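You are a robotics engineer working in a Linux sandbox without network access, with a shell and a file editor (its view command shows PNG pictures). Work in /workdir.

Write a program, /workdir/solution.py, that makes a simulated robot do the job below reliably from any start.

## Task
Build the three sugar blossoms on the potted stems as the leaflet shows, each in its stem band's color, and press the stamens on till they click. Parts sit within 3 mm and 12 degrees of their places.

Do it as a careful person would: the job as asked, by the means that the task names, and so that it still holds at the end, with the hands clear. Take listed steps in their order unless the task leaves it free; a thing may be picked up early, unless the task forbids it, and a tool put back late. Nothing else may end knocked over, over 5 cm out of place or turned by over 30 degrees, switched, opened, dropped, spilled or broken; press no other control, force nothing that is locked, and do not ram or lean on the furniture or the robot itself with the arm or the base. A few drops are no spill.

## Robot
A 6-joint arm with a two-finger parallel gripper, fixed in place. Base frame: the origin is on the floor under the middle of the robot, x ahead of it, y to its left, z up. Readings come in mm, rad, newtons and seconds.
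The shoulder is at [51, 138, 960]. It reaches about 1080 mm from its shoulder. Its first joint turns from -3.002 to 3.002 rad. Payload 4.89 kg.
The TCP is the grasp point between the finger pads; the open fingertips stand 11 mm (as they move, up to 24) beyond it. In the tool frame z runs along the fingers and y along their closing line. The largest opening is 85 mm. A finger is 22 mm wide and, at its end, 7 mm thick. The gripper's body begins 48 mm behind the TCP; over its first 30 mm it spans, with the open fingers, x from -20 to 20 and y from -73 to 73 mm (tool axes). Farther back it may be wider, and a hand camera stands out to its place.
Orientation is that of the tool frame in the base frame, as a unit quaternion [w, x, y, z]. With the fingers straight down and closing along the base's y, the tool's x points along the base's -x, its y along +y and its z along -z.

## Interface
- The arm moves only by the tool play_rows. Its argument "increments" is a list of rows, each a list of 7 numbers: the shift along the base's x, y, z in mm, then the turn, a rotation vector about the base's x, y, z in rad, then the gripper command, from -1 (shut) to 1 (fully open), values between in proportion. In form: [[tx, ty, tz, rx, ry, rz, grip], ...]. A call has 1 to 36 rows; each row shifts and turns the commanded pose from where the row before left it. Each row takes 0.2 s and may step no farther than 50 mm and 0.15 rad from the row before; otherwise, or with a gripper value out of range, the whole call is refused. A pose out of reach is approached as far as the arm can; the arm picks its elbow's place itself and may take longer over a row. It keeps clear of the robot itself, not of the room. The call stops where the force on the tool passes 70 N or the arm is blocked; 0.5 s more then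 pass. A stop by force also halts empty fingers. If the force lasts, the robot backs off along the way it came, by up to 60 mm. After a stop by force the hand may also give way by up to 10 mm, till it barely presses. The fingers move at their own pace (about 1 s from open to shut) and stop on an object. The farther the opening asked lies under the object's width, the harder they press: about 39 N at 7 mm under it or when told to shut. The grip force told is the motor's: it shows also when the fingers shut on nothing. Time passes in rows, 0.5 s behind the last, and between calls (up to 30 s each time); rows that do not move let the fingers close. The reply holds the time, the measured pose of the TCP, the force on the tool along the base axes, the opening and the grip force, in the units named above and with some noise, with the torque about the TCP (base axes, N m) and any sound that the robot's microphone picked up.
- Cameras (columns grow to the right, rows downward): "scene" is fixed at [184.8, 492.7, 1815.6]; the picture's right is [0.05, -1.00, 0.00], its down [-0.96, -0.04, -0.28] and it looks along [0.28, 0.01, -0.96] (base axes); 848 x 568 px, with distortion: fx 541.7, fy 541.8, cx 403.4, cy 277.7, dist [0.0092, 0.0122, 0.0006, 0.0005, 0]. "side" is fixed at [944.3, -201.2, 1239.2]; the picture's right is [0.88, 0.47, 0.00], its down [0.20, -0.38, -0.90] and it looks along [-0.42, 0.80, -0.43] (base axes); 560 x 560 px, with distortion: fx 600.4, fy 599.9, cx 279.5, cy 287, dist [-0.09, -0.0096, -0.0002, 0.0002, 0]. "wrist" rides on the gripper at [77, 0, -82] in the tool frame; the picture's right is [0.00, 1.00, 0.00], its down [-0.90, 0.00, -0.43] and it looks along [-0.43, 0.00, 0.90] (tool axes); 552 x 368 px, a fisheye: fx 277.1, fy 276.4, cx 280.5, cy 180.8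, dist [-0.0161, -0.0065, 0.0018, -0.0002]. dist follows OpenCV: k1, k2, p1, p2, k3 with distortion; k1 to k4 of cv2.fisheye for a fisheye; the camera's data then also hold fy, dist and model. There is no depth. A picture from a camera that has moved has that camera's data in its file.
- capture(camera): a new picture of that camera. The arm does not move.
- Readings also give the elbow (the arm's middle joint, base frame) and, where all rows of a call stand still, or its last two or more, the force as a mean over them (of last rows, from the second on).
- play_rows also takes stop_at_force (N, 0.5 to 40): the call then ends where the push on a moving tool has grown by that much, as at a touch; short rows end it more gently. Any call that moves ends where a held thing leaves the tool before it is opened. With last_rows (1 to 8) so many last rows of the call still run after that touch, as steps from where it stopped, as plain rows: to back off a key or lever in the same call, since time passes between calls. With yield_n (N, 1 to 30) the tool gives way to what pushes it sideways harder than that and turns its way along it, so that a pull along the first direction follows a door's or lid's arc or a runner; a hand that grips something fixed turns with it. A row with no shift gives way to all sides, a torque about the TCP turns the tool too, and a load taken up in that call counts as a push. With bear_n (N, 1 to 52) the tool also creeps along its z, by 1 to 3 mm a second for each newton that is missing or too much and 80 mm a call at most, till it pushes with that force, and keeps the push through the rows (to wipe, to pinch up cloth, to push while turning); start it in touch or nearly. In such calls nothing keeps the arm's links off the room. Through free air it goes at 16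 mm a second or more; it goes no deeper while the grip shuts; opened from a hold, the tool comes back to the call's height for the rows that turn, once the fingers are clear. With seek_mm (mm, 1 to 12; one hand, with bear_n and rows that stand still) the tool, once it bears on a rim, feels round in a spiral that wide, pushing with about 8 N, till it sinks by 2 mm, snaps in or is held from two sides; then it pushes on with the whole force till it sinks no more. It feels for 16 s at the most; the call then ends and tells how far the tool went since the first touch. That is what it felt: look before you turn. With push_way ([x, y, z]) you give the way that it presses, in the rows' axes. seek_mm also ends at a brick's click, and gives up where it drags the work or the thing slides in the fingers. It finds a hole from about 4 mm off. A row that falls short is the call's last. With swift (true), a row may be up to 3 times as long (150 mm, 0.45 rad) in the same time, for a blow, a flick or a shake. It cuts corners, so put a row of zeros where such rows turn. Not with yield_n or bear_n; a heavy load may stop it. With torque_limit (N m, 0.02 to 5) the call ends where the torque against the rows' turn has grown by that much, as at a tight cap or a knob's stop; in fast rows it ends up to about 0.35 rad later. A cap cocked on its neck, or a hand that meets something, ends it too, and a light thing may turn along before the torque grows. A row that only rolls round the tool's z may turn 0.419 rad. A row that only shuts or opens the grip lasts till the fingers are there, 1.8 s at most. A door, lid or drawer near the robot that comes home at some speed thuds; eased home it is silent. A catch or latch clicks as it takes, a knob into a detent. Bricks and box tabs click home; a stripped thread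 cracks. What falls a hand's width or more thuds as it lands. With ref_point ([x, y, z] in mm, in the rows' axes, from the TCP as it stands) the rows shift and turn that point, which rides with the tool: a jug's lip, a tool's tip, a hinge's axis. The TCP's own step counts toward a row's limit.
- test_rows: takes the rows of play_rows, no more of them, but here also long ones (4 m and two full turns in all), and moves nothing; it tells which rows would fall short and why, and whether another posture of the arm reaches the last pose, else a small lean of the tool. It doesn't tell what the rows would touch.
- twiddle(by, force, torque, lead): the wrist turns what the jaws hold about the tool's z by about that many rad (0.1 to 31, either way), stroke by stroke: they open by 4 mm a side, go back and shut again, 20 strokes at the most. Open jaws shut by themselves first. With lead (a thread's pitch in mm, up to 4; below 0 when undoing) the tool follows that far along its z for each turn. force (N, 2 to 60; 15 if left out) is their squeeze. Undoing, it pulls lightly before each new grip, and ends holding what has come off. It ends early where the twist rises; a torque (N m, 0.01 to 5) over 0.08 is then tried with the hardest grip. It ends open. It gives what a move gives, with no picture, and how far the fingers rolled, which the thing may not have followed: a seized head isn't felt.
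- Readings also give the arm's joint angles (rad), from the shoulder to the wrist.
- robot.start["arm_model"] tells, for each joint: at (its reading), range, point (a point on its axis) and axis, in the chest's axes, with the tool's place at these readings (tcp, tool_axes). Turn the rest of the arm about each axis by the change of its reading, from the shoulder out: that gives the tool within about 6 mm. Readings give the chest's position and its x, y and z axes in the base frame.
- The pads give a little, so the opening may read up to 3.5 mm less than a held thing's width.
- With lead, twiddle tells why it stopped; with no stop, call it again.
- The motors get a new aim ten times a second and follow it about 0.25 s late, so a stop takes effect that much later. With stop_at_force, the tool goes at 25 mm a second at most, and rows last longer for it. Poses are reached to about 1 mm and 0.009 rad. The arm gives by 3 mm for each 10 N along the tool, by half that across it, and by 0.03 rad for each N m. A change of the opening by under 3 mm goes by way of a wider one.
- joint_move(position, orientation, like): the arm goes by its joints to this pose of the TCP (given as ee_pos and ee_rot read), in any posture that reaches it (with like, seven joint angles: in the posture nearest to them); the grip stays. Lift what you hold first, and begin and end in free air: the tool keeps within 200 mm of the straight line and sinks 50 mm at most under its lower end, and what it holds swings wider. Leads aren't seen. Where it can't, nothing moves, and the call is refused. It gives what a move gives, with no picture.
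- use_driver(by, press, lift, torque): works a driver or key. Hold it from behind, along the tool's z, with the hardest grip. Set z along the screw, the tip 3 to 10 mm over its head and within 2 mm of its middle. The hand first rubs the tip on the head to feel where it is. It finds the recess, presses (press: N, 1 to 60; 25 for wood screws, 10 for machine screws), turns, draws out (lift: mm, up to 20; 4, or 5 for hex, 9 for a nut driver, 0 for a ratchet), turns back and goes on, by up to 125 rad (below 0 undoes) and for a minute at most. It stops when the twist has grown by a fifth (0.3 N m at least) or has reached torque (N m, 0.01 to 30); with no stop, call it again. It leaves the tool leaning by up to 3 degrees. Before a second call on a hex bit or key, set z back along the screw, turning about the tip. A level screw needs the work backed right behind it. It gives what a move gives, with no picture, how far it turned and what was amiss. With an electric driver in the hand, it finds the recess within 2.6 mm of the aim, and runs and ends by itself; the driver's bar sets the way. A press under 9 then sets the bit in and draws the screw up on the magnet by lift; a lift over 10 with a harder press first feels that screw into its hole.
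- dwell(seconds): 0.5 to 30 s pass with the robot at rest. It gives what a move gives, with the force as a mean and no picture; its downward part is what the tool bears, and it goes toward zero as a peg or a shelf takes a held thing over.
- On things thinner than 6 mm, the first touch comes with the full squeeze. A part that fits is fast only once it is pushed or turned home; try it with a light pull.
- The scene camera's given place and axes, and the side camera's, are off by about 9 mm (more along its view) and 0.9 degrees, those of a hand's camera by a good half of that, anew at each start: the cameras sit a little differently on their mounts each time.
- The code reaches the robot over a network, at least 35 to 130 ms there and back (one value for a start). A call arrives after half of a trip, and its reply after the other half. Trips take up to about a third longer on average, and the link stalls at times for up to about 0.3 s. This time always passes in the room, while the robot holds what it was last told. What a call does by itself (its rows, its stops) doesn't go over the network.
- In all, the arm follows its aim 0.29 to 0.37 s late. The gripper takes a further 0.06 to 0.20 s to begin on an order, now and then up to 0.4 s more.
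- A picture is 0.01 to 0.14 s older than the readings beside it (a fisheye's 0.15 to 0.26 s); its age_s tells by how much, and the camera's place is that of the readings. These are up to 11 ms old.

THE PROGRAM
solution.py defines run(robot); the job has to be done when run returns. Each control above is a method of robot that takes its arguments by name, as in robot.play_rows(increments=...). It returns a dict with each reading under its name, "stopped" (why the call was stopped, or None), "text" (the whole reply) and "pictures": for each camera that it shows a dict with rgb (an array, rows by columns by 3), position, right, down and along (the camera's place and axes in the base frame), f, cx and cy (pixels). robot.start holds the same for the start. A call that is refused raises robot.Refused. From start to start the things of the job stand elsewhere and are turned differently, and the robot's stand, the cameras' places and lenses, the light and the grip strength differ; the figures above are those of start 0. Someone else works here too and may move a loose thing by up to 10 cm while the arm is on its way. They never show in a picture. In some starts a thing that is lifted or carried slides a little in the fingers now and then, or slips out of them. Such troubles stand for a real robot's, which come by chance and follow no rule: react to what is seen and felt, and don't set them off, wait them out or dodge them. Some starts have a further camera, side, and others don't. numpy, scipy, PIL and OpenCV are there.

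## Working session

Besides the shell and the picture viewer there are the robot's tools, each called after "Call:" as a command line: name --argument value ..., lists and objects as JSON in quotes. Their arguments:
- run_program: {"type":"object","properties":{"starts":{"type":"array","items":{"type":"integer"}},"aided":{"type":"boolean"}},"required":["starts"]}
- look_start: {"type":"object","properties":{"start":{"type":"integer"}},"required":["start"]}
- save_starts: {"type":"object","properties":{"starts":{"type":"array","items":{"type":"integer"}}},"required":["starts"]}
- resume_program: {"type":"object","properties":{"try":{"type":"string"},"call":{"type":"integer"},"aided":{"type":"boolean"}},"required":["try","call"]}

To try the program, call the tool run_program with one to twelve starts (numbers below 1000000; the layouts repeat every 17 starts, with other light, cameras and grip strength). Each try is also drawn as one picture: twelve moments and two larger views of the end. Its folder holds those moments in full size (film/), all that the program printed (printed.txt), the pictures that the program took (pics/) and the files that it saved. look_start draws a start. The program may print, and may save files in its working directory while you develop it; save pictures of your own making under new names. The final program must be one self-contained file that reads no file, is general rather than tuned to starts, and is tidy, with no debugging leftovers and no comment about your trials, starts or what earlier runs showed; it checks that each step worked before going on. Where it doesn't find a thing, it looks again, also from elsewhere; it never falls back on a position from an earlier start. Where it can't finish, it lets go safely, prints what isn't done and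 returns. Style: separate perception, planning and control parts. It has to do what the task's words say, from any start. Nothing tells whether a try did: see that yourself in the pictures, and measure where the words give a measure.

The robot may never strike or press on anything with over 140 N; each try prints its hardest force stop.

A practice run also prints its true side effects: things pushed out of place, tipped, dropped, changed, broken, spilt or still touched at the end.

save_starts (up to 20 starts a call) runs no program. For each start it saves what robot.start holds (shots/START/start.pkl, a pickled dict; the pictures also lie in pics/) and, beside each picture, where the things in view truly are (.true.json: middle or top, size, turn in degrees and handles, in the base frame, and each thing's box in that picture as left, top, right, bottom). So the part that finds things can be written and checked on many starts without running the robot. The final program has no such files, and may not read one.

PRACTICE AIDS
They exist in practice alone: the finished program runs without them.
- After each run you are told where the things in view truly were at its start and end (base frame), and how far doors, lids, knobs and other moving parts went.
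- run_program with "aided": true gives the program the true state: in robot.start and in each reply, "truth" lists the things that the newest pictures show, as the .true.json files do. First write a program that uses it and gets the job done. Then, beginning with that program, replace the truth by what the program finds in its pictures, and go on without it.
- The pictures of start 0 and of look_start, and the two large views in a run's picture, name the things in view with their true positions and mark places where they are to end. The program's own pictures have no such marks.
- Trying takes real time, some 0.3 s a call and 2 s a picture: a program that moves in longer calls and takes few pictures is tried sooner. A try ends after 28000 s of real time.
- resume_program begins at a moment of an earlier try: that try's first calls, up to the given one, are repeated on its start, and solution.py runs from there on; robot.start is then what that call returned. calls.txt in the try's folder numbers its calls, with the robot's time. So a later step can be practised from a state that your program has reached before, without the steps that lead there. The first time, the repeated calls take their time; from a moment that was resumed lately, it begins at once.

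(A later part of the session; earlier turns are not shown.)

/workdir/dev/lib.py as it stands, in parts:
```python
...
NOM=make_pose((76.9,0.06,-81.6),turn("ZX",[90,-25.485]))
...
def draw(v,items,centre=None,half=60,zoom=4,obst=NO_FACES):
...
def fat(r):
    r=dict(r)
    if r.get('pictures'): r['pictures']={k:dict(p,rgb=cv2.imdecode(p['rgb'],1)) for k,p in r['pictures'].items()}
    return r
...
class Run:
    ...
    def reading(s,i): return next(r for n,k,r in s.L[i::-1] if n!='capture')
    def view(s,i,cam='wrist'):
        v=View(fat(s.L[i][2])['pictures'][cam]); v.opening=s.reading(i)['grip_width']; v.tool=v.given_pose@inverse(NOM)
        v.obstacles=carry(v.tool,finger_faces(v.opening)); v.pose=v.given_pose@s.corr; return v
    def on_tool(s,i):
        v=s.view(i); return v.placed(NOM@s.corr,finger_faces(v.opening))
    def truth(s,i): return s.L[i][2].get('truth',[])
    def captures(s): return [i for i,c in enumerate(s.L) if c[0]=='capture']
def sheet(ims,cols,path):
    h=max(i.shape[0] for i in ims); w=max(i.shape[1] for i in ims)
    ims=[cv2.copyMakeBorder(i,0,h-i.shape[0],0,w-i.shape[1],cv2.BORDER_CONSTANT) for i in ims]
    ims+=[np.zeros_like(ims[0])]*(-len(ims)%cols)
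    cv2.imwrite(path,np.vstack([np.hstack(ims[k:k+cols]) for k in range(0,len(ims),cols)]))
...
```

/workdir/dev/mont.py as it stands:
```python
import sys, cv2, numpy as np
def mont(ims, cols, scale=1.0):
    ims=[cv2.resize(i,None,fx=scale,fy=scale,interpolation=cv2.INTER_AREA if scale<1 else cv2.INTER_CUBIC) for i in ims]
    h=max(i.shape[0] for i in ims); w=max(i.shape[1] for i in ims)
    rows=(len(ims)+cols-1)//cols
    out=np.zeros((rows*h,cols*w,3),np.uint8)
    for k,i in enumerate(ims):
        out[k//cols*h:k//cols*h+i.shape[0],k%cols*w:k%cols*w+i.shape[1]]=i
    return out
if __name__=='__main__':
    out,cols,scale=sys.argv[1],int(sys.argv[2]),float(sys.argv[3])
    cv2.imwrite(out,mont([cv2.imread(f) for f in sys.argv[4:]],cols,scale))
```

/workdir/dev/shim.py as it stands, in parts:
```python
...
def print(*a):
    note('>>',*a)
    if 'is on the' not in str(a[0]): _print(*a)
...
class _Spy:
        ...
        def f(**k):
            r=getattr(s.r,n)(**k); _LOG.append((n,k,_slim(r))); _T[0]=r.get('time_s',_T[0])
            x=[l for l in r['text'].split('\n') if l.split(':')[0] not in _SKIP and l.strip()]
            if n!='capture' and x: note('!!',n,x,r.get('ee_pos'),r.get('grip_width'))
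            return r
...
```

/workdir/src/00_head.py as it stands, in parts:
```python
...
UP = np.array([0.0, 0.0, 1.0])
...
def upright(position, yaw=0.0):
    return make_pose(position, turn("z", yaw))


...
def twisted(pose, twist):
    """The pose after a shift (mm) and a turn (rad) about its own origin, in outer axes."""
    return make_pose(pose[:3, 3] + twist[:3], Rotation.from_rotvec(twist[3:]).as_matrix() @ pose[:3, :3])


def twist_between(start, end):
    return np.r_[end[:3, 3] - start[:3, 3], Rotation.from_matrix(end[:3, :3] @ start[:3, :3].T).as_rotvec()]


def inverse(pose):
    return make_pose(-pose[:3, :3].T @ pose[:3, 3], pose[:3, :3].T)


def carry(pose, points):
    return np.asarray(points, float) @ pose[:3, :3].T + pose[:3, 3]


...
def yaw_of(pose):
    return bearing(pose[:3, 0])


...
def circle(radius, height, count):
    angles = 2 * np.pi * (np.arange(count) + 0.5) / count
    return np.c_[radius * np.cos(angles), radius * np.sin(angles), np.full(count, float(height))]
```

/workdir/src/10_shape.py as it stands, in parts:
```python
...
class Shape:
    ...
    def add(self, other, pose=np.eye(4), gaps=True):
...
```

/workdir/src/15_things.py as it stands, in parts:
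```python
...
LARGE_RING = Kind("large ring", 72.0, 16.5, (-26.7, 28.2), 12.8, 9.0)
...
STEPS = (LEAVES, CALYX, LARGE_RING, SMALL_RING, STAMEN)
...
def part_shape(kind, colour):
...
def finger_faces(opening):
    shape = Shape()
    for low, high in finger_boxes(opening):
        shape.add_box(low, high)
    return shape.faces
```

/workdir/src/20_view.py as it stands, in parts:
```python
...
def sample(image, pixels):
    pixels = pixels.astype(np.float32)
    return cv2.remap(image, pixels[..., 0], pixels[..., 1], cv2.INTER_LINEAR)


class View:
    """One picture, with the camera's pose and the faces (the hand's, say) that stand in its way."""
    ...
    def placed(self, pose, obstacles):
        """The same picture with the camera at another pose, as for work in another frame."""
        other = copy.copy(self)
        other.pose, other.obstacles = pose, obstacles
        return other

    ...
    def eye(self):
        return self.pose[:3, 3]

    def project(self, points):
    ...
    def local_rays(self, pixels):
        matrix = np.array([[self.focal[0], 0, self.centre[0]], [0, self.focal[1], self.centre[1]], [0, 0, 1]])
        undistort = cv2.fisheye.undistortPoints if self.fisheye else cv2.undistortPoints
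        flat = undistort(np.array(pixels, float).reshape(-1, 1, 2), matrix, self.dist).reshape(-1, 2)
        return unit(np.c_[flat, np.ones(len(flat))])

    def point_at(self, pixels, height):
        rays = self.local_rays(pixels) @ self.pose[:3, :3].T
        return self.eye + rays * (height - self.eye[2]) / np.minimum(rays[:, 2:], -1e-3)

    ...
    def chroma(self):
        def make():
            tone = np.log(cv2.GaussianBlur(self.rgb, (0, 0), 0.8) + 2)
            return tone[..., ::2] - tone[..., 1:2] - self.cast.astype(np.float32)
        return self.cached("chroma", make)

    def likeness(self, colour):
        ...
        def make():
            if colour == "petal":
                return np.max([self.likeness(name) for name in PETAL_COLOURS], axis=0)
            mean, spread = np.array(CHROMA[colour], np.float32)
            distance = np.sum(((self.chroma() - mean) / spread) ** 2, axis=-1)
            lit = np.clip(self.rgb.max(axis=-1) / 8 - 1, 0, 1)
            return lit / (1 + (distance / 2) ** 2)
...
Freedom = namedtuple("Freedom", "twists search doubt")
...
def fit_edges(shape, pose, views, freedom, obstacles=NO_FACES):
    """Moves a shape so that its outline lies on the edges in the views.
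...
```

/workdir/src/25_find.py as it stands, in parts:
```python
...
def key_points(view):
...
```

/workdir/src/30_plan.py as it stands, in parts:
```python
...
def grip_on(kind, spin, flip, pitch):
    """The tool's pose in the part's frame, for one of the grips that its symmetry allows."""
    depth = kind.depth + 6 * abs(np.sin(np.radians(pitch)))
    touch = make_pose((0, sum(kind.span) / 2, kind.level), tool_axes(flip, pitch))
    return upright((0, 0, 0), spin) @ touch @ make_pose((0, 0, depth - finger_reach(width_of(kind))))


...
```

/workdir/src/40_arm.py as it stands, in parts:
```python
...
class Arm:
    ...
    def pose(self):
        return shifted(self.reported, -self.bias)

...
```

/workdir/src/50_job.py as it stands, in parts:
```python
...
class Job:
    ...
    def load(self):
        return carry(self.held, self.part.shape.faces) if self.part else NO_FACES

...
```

```bash
cd /workdir; cat > /tmp/cloud.py <<'E'
exec(open('/workdir/dev/lib.py').read())
from scipy.spatial import cKDTree
ims=[]
for run in ('011_start1','011_start2','011_start5','011_start6'):
    R=Run(run); views=[R.view(i) for i in R.captures()[:8]]
    found=[key_points(v) for v in views]; P=[]
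    for i,j in itertools.combinations(range(8),2):
        for near,far in cv2.BFMatcher().knnMatch(found[i][1],found[j][1],k=2):
            if near.distance<0.8*far.distance:
                a=views[i].pose[:3,:3]@found[i][0][near.queryIdx]; b=views[j].pose[:3,:3]@found[j][0][near.trainIdx]
                d=views[j].eye-views[i].eye; n=np.cross(a,b)
                if np.linalg.norm(n)<0.15: continue
                s=np.cross(d,b)@n/(n@n); t=np.cross(d,a)@n/(n@n)
                p,q=views[i].eye+s*a,views[j].eye+t*b
                if s>50 and t>50 and np.linalg.norm(p-q)<0.003*s: P.append((p+q)/2)
    P=np.array(P); n=np.array([len(x) for x in cKDTree(P).query_ball_point(P,15)])
    pot=np.array(R.truth(0)[0]['centre']); print(run,len(P),(n>=3).sum(),np.median(P[np.abs(P[:,2]-750)<6,2]))
    im=np.full((500,600,3),40,np.uint8)
    for p,k in zip(P,n):
        u=(int(300-(p[1]-pot[1])*0.6),int(280-(p[0]-pot[0])*0.6)); h=np.clip((p[2]-750)/250,0,1)
        c=(120,120,120) if p[2]<765 else tuple(int(x) for x in cv2.applyColorMap(np.uint8([[h*255]]),cv2.COLORMAP_JET)[0,0])
        cv2.circle(im,u,2 if k>=3 else 0,c,-1)
    cv2.circle(im,(300,280),30,(255,255,255),1)
    for t in R.truth(0)[1:]: cv2.circle(im,(int(300-(t['centre'][1]-pot[1])*0.6),int(280-(t['centre'][0]-pot[0])*0.6)),6,(255,255,255),1)
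    ims.append(im)
    lf=P[(P[:,2]>830)&(n>=3)&(np.linalg.norm(P[:,:2]-pot[:2],axis=1)>120)]; c=lf.mean(0); 
    for _ in range(3):
        u,s,vt=np.linalg.svd(lf-c,full_matrices=False); e=(lf-c)@vt[2]; lf=lf[np.abs(e)<max(3,2*e.std())]; c=lf.mean(0)
    nn=vt[2]*np.sign(vt[2][2]); print(' leaflet normal',nn,'tilt from horizontal',np.degrees(np.arccos(nn[2])),'top',lf[:,2].max(),'foot distance',((np.r_[pot[:2],750]-c)@nn)/np.hypot(*nn[:2]))
sheet(ims,2,'/workdir/dev/m1.png')
E
python /tmp/cloud.py
```

```text
011_start1 1041 867 750.3921293216729
 leaflet normal [-0.63 -0.6   0.5 ] tilt from horizontal 59.90525178853634 top 960.287096787064 foot distance 136.84796369240266
011_start2 1153 1037 749.0302558756098
 leaflet normal [-0.62 -0.6   0.5 ] tilt from horizontal 59.81670671178722 top 979.2070472447197 foot distance 71.32601098069745
011_start5 1083 928 750.230116701849
 leaflet normal [-0.57 -0.65  0.5 ] tilt from horizontal 59.85004857724639 top 948.5419894132332 foot distance 135.5534906460069
011_start6 684 552 750.3125144689304
 leaflet normal [-0.61 -0.62  0.5 ] tilt from horizontal 60.18139697712989 top 945.585218114127 foot distance 146.62392274552425
```

View /workdir/dev/m1.png

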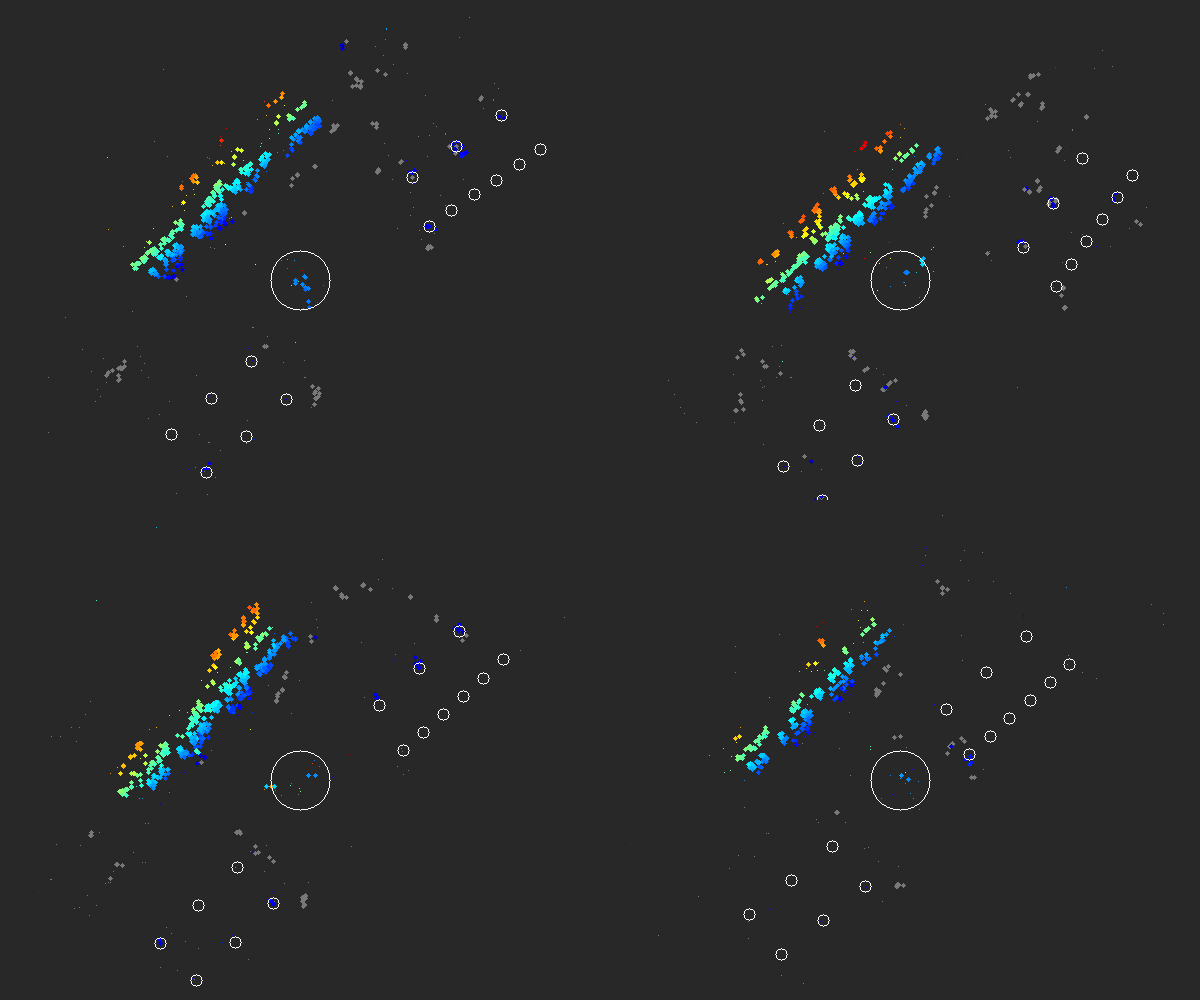

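```bash
cd /workdir; grep -E "pick yellow|confirm board of greens" runs/011_start4/notes.txt | tail -3; grep "confirm pot" runs/011_start4/notes.txt | head -1; python - <<'E'
exec(open('dev/lib.py').read())
R=Run('011_start4'); cs=R.captures()
def big(i,z=1.6):
    v=R.view(i); im=(np.clip(v.rgb/np.percentile(v.rgb,99.5),0,1)**0.7*255).astype(np.uint8)[:,:,::-1]
    return cv2.resize(im,None,fx=z,fy=z,interpolation=cv2.INTER_CUBIC)
print(cs[:8],cs[-8:])
sheet([big(cs[-6]),big(cs[-5]),big(cs[2]),big(cs[5])],2,'dev/m1.png')
E
```

```text
439 t613 pick yellow stamen yaw 18.41 pitch 0.00
475 t663 confirm board of greens edge 0.31 8.66 colour 0.43 1.00 [592.94 349.7  749.83] -33.06
475 t663 pick yellow stamen yaw 18.37 pitch 0.00
16 t28 confirm pot edge 0.24 2022.36 colour 0.62 1.00 [469.98 592.84 749.52] -9.63
[2, 4, 6, 8, 10, 12, 14, 16] [473, 475, 477, 479, 488, 490, 500, 510]
```

View /workdir/dev/m1.png

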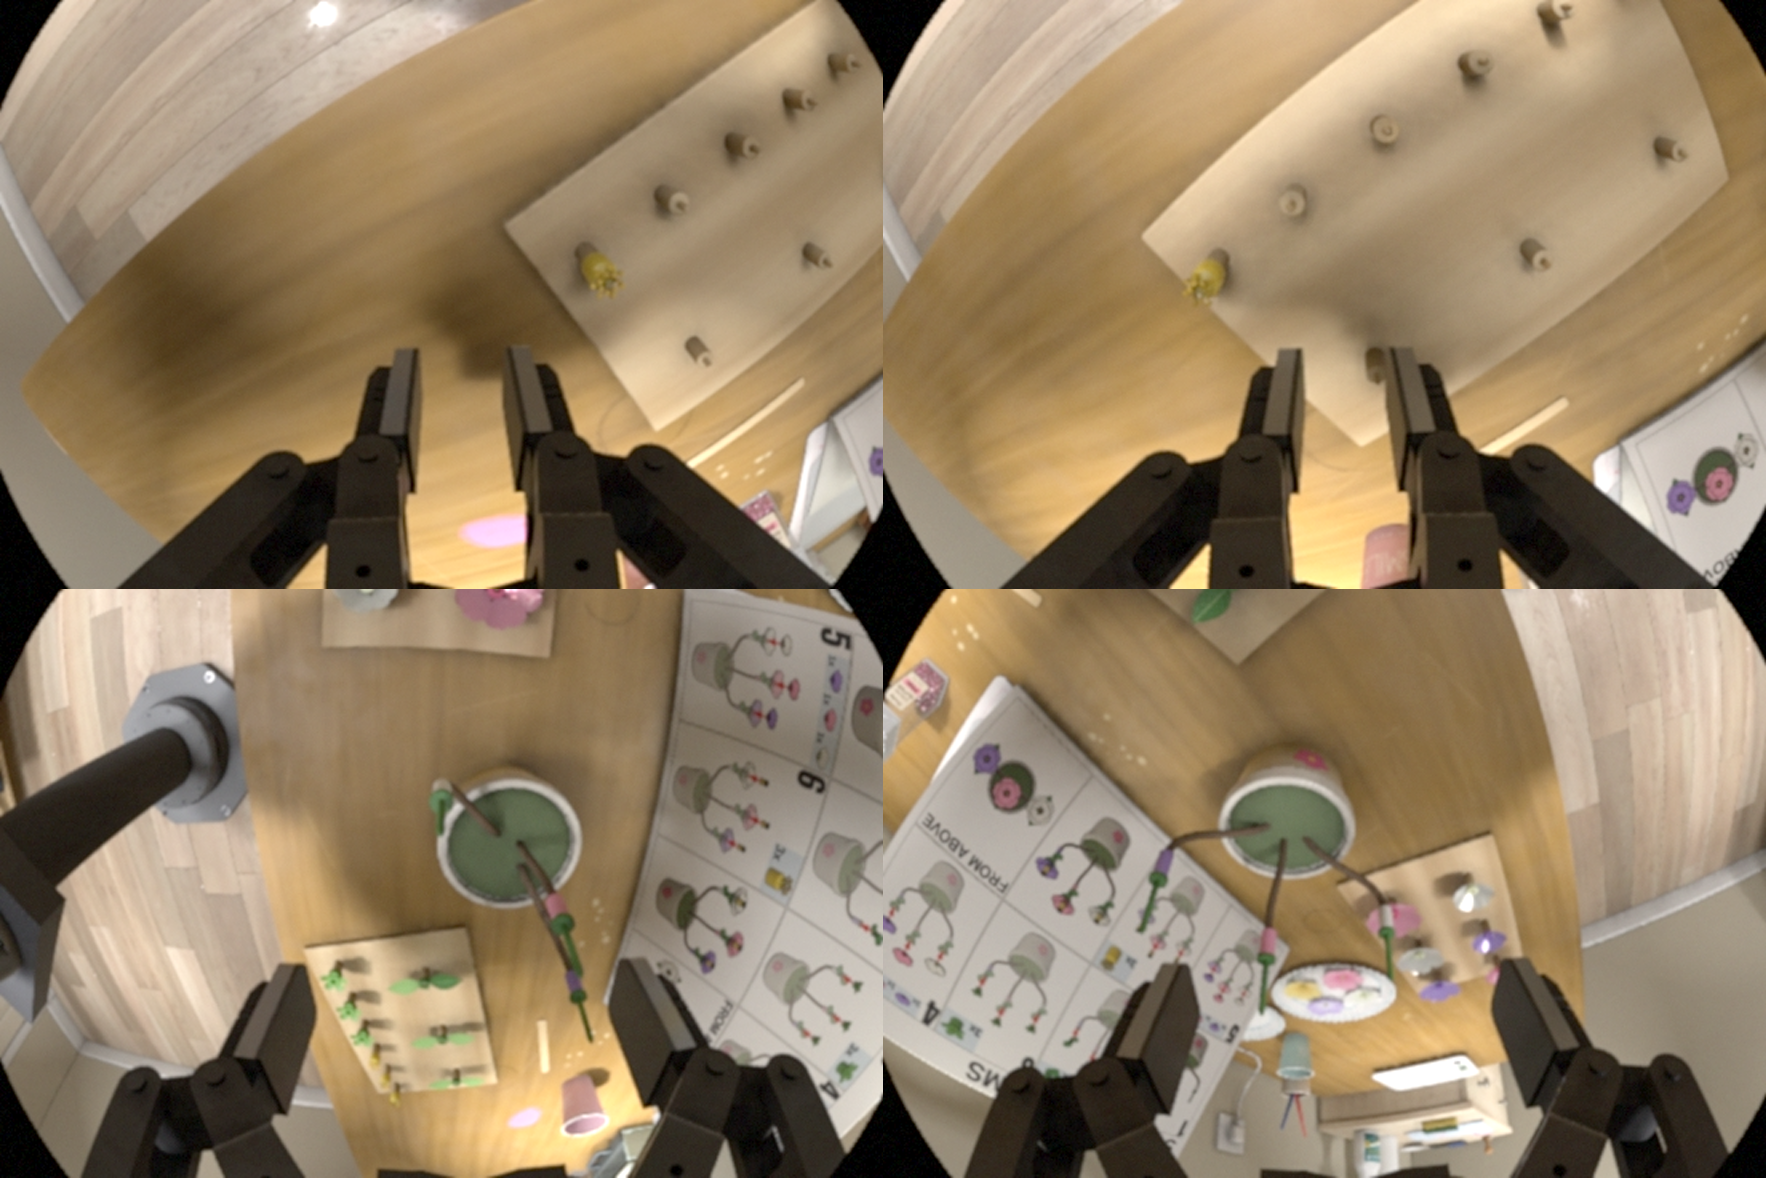

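```bash
cd /workdir; python - <<'E'
exec(open('dev/lib.py').read())
R=Run('011_start4')
def ray(i,p,ox,oy):
    v=R.view(i); q=(np.array(p,float)-[ox,oy]+.5)/1.6-.5; return v.eye,v.pose[:3,:3]@v.local_rays([q])[0]
def tri(*rs):
    A=sum(np.eye(3)-np.outer(d,d) for e,d in rs); b=sum((np.eye(3)-np.outer(d,d))@e for e,d in rs); return np.linalg.solve(A,b)
B=upright((593.3,349.5,750),-33.8); t=R.truth(0); lv=[x for x in t if x['name']=='leaf pair']; B=upright((*np.mean([x['centre'] for x in lv],axis=0)[:2],750),-34)@upright((0,-42,0))
for n,a,b in (('cornerA',(505,226),(1143,236)),('cornerB',(654,430),(1360,446)),('pin',(685,205),(1292,203)),('pin2',(829,263),(1546,264)),('post',(823,260),(1540,260))):
    print(n,carry(inverse(B),tri(ray(477,a,0,0),ray(479,b,883,0))))
print('far corner',carry(inverse(B),R.view(479).point_at([((1728-883)/1.6,180/1.6)],760)))
P=upright((469.98,592.84,750),-9.63)
for n,a,b in (('white',(500,833),(1310,841)),('pink',(521,845),(1285,843)),('purple',(520,866),(1266,827))):
    print(n,carry(inverse(P),tri(ray(6,a,0,589),ray(12,b,883,589))))
# stems: intersect rays with the vertical plane through each stem
def plane(r,p0,n):
    e,d=r; return e+d*((p0-e)@n)/(d@n)
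for a in ((1240,830),(1210,833),(1185,838),(1170,848)): print('purple',carry(inverse(P),plane(ray(12,a,883,589),P[:3,3],P[:3,1])))
for a in ((1330,857),(1355,875),(1375,890),(1385,905)): print('white',carry(inverse(P),plane(ray(12,a,883,589),P[:3,3],P[:3,1])))
for a in ((1281,865),(1276,890),(1272,915),(1270,928)): print('pink',carry(inverse(P),plane(ray(12,a,883,589),P[:3,3],P[:3,0])))
c=[R.view(12).point_at([((x-883)/1.6,(y-589)/1.6)],753)[0] for x,y in ((1015,686),(1288,945))]; print(c,np.linalg.norm(c[0]-c[1]))
s=View(fat(R.L[0][2])['pictures']['scene']); cv2.imwrite('dev/m1.png',cv2.resize(s.rgb[:,:,::-1],None,fx=1.5,fy=1.5))
E
```

```text
cornerA [133.26 -72.49   7.25]
cornerB [133.15  90.76   6.95]
pin [ 65.69 -42.14  29.  ]
pin2 [-1.25 40.98 29.23]
post [-0.52 40.58 24.7 ]
far corner [[-133.56   87.44   10.  ]]
white [-16.87   2.91  67.44]
pink [-1.17 10.82 68.7 ]
purple [15.38  2.57 66.38]
purple [34.    0.   81.12]
purple [53.32  0.   92.96]
purple [ 68.09   0.   104.32]
purple [ 75.1    0.   116.49]
white [-33.97   0.    78.43]
white [-53.96   0.    88.27]
white [-69.99   0.    96.72]
white [-77.39   0.   108.16]
pink [ 0.    6.93 94.45]
pink [  0.    12.51 112.85]
pink [  0.    15.73 131.75]
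pink [  0.    17.25 141.18]
[array([725.12, 542.28, 753.  ]), array([424.19, 833.12, 753.  ])] 418.50080467273057[ WARN:0@0.434] global loadsave.cpp:1063 imwrite_ Unsupported depth image for selected encoder is fallbacked to CV_8U.
```

View /workdir/dev/m1.png

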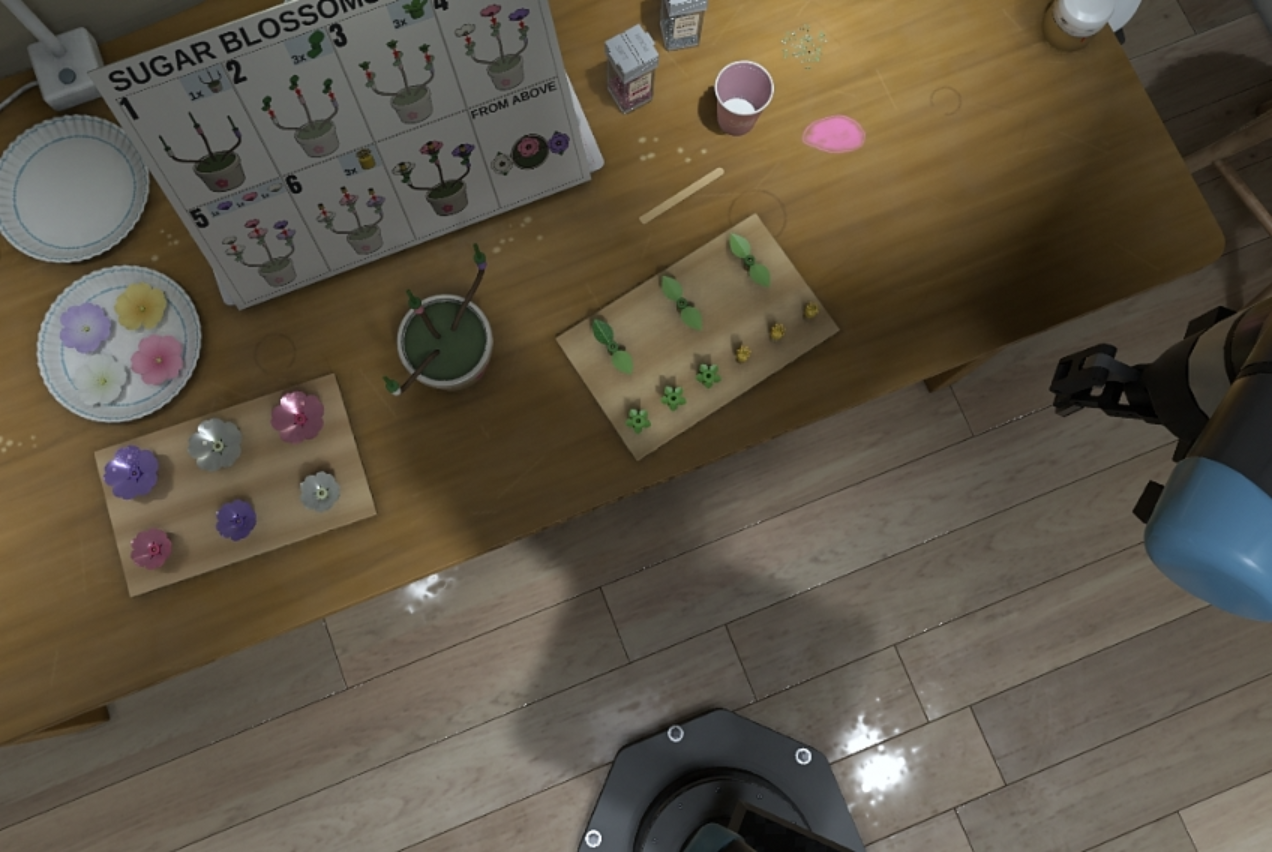

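```bash
cd /workdir; cat > /tmp/heldset.py <<'E'
exec(open('/workdir/dev/lib.py').read())
K={k.name:k for k in STEPS}; D=[]
for run in ['011_start%d'%i for i in (1,2,3,4,6,7,8)]+['010_start0']:
    R=Run(run); seen=set()
    for m in _re.finditer(r'^(\d+) t\d+ held (\w+) ([a-z ]+) edge (\S+) \S+ colour (\S+) \S+ \[(.*?)\]',R.notes,_re.M):
        c=int(m[1]); pk=[x for x in _re.finditer(r'^(\d+) t\d+ pick .* pitch (\S+)',R.notes,_re.M) if int(x[1])<c][-1]
        if pk[1] in seen: continue
        seen.add(pk[1])
        g=[x for x in _re.finditer(r'^(\d+) t\d+ gripped \S+ \S+ \[(.*?)\]',R.notes,_re.M) if int(x[1])<c][-1]
        D.append(dict(run=run,c=c,colour=m[2],kind=m[3],pitch=float(pk[2]),tw=np.array(m[6].split(),float),pics=[R.L[c-2][2]['pictures']['wrist'],R.L[c][2]['pictures']['wrist']],corr=R.corr,opening=R.reading(c)['grip_width']))
pickle.dump(D,open('/tmp/held.pkl','wb')); print(len(D))
E
python /tmp/heldset.py; cat > /tmp/h2.py <<'E'
exec(open('/workdir/dev/lib.py').read())
K={k.name:k for k in STEPS}; D=pickle.load(open('/tmp/held.pkl','rb'))
def views(d): return [View(dict(p,rgb=cv2.imdecode(p['rgb'],1))).placed(NOM@d['corr'],finger_faces(d['opening'])) for p in d['pics']]
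def start(d,vs):
    k=K[d['kind']]; sh=part_shape(k,d['colour'])
    c=[twisted(inverse(grip_on(k,0,f,d['pitch'])),np.zeros(6)) for f in (0,180)]
    fits=[fit_edges(sh,h,vs,Freedom(np.eye(6)[[0,2,4,1,3,5]],[1.5,0,0,0,0,0],[1,.15,.05,.5,.02,.05])) for h in c]
    i=int(np.argmax([f.score for f in fits])); return sh,c[i],fits[i]
E
python - <<'E'
exec(open('/tmp/h2.py').read())
for kind in K:
  rows=[]
  for d in D:
    if d['kind']!=kind: continue
    vs=views(d); sh,h,f=start(d,vs)
    w=fit_edges(sh,h,vs,Freedom(np.eye(6)[[0,2,4,1,3,5]],[3,8,0.15,0,0,0],[2,6,.15,.5,.02,.05]))
    pts=carry(f.pose,sh.spots[sh.spots[:,3]>0,:3]); px=vs[0].project(pts)
    rgb=np.median(sample(vs[0].rgb,px[None])[0],axis=0); ch=np.median(sample(vs[0].chroma(),px[None])[0],axis=0)
    rows.append(np.r_[f.score,w.score,twist_between(h,f.pose)[[0,2,4]]*[1,1,57],twist_between(h,w.pose)[[0,2,4]]*[1,1,57]])
    if kind in('calyx',) : print(d['run'],rgb,ch,rows[-1])
  rows=np.array(rows); print(kind,len(rows),'mean',rows.mean(0),'sd',rows.std(0),'min',rows[:,:2].min(0))
E
```

```text
99
leaf pair 23 mean [0.33 0.33 0.19 0.02 2.   0.02 0.21 1.9 ] sd [0.07 0.08 0.69 0.13 0.84 0.52 0.87 0.45] min [0.24 0.24]
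011_start1 [10.42 13.08  7.16] [-0.13 -0.57] [ 0.16  0.16 -0.12  0.01  1.3  -0.45  0.43  1.23]
011_start1 [ 7.95 10.36  3.4 ] [-0.17 -0.67] [ 0.13  0.13 -0.23  0.03  1.38 -0.81  0.77  1.26]
011_start1 [ 9.12 11.92  3.81] [-0.18 -0.8 ] [ 0.13  0.14  0.52  0.07  1.77 -0.92  1.94  1.4 ]
011_start2 [ 9.93 12.75  3.66] [ 0.01 -0.55] [ 0.03  0.04  0.57  0.01 -1.2  -1.59 -2.48 -3.57]
011_start2 [12.89 13.66  6.43] [-0.08 -0.57] [ 0.15  0.16 -2.19 -0.09  3.55 -1.33 -1.1   4.04]
011_start2 [7.5  8.85 3.71] [-0.11 -0.65] [ 0.08  0.09 -1.52 -0.02 -1.65 -0.98 -0.85  3.18]
011_start3 [11.5  14.57  7.19] [-0.17 -0.59] [ 0.18  0.18 -1.09 -0.02  1.39 -1.01 -0.11  1.46]
011_start3 [ 8.92 12.53  4.77] [-0.22 -0.67] [ 0.17  0.17  0.04 -0.01  0.99  0.17 -0.18  1.09]
011_start3 [6.32 7.84 2.8 ] [-0.21 -0.74] [ 0.16  0.16 -0.46 -0.    1.17 -0.5   0.05  1.16]
011_start4 [ 8.69 11.01  4.53] [-0.23 -0.68] [ 0.17  0.17  0.37  0.06  1.71 -0.55  1.21  1.3 ]
011_start4 [ 9.13 11.31  5.38] [-0.14 -0.58] [ 0.15  0.15 -0.07  0.06  1.73 -1.23  1.55  1.36]
011_start4 [5.69 8.49 3.24] [-0.21 -0.65] [ 0.14  0.14 -0.11  0.04  1.6  -0.82  0.94  1.38]
011_start7 [20.67 23.14 15.89] [-0.09 -0.31] [0.18 0.18 1.05 0.02 1.02 0.98 0.13 1.03]
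011_start7 [ 7.3  10.77  3.35] [-0.24 -0.89] [ 0.15  0.15 -1.02 -0.05  0.7  -0.46 -0.73  1.02]
011_start7 [6.56 9.47 3.01] [-0.29 -0.89] [ 0.17  0.17  0.53  0.05  1.13 -0.04  0.83  0.98]
011_start8 [14.34 17.66  5.55] [-0.18 -0.84] [ 0.19  0.19  1.02  0.07  1.29 -0.19  1.77  0.69]
011_start8 [10.96 13.47  4.66] [-0.17 -0.84] [ 0.18  0.18 -0.43 -0.    1.72 -0.42 -0.01  1.75]
011_start8 [11.19 13.8   5.49] [-0.14 -0.83] [0.17 0.17 0.81 0.04 1.6  0.33 0.74 1.43]
010_start0 [ 7.2  11.54  4.7 ] [-0.39 -0.72] [ 0.25  0.25  0.53 -0.03  1.59  0.84 -0.41  1.73]
010_start0 [11.58 16.3   8.64] [-0.3 -0.6] [ 0.29  0.29 -0.05  0.04  1.75 -0.41  0.53  1.74]
010_start0 [12.86 19.46  9.61] [-0.32 -0.54] [0.26 0.26 0.12 0.01 2.27 0.08 0.07 2.34]
calyx 21 mean [ 0.17  0.17 -0.08  0.01  1.28 -0.44  0.24  1.33] sd [0.05 0.05 0.81 0.04 1.04 0.65 1.01 1.33] min [0.03 0.04]
large ring 19 mean [ 0.28  0.29 -0.05  0.15  0.52 -0.66  0.88 -0.12] sd [0.06 0.07 0.57 0.08 0.38 0.46 0.48 0.26] min [0.17 0.18]
small ring 18 mean [ 0.3   0.31 -0.    0.11  1.13 -0.93  1.19  0.2 ] sd [0.07 0.07 0.64 0.07 0.66 0.77 0.65 0.58] min [0.18 0.19]
stamen 18 mean [ 0.25  0.27 -0.16  0.   -0.3  -1.29  1.64 -1.64] sd [0.05 0.07 0.66 0.01 0.61 1.98 3.7  2.94] min [0.15 0.16]
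```

```bash
cd /workdir; sed -i 's|lit = np.clip(self.rgb.max(axis=-1) / 8 - 1, 0, 1)|lit = np.clip(self.rgb.max(axis=-1) / 3 - 1, 0, 1)|' src/20_view.py; python - <<'E'
exec(open('/tmp/h2.py').read())
R=Run('011_start2'); sh=part_shape(LARGE_RING,'pink'); h=inverse(grip_on(LARGE_RING,0,0,0)); h2=inverse(grip_on(LARGE_RING,0,180,0))
for c in (252,254,256,258,262,270,286):
    v=R.on_tool(c)
    f=[(fit_edges(sh,x,[v],Freedom(np.eye(6)[[0,2,4,1,3,5]],[3,8,0.15,0,0,0],[2,6,.15,.5,.02,.05])),x) for x in (h,h2)]
    w,x=max(f,key=lambda a:a[0].score); print(c,'%.2f'%w.score,twist_between(x,w.pose)*[1,1,1,57,57,57],'gravity in tool',v.tool[:3,:3].T@-UP)
for kind in ('calyx',):
  rows=[]
  for d in D:
    if d['kind']!=kind: continue
    vs=views(d); sh,h,f=start(d,vs)
    w=fit_edges(sh,h,vs,Freedom(np.eye(6)[[0,2,4,1,3,5]],[3,8,0.15,0,0,0],[2,6,.15,.5,.02,.05]))
    rows.append(np.r_[f.score,w.score,twist_between(h,f.pose)[[0,2,4]]*[1,1,57],twist_between(h,w.pose)[[0,2,4]]*[1,1,57]])
    if d['run']=='011_start2': print(rows[-1])
  rows=np.array(rows); print(kind,len(rows),'mean',rows.mean(0),'sd',rows.std(0),'min',rows[:,:2].min(0))
E
```

```text
252 0.24 [0.02 0.76 0.14 0.24 0.38 0.24] gravity in tool [0.34 0.   0.94]
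254 0.20 [-0.03  0.73  0.35 -0.23  0.33  0.19] gravity in tool [0.34 0.01 0.94]
256 0.21 [-0.22  0.69  0.53  0.36  0.23  0.1 ] gravity in tool [0.13 0.   0.99]
258 0.21 [ 0.67  0.63  5.79  0.79  0.99 -0.15] gravity in tool [0.13 0.   0.99]
262 0.25 [ 0.26  0.63  6.09  0.52  0.32 -0.28] gravity in tool [ 0.34 -0.    0.94]
270 0.25 [ 0.35  0.64  6.07  0.51  0.45 -0.38] gravity in tool [0.34 0.   0.94]
286 0.26 [ 0.54  0.64  5.98  0.63  0.59 -0.26] gravity in tool [ 0.34 -0.    0.94]
[ 0.05  0.06  0.49  0.01 -1.74 -0.64 -6.75 10.28]
[ 0.17  0.2  -2.18 -0.07  3.28 -1.48 -0.9   3.95]
[ 0.14  0.14 -1.53 -0.02 -1.84 -2.02  0.4  -2.6 ]
calyx 21 mean [ 0.25  0.26 -0.07  0.04  1.38 -0.64  0.35  1.67] sd [0.09 0.08 0.82 0.05 1.17 0.64 1.76 2.21] min [0.05 0.06]
```

```bash
cd /workdir; python - <<'E'
exec(open('/tmp/h2.py').read())
ims=[]
for d in [d for d in D if d['kind']=='calyx'][2:8]:
    vs=views(d); sh,h,f=start(d,vs); print(d['run'],d['c'],d['opening'],d['tw'],h[:3,3],yaw_of(h))
    w=fit_edges(sh,h,vs,Freedom(np.eye(6)[[0,2,4,1,3,5]],[3,0,0.15,0,0,0.2],[2,.3,.15,.5,.05,.15])); print('   ',w.score,twist_between(h,w.pose)*[1,1,1,57,57,57])
    ims+=[draw(vs[1],[(sh,h)],centre=(0,0,25.),half=40,zoom=4),draw(vs[1],[(sh,w.pose)],centre=(0,0,25.),half=40,zoom=4)]
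sheet(ims,4,'dev/m1.png')
E
```

```text
011_start1 201 25.9 [0.19 0.15 0.06 0.28 1.67 0.6 ] [ 0.    1.35 27.78] -7.016709298534876e-15
    0.2320203939688973 [0.43 0.15 0.35 0.39 2.34 0.38]
011_start2 130 25.8 [-1.92  0.21 -0.01  0.67  4.45 -0.15] [ 0.   -1.35 27.78] 180.0
    0.05094582946446152 [-0.5  -0.34  0.03 -0.77  4.4   1.57]
011_start2 160 26.1 [-2.03  0.21 -0.04  0.62  4.02 -0.38] [ 0.    1.35 27.78] -7.016709298534876e-15
    0.19372690343286106 [-2.08  0.21 -0.22  0.4   3.57 -0.25]
011_start2 190 26.3 [-0.75  0.3   0.    0.21 -1.12  0.18] [ 0.    1.35 27.78] -7.016709298534876e-15
    0.14296108442048136 [-1.73  0.33  0.05 -0.3  -2.48  0.1 ]
011_start3 145 26.8 [-0.41  0.17 -0.01  0.39  1.43  0.03] [ 0.    1.35 27.78] -7.016709298534876e-15
    0.27024563693986686 [-1.13  0.15  0.04  0.48  1.33 -0.29]
011_start3 179 26.4 [-0.26  0.21 -0.01  0.38  0.97 -0.14] [ 0.    1.35 27.78] -7.016709298534876e-15
    0.29906366357958325 [ 0.03  0.23  0.04  0.21  0.99 -0.59]
```

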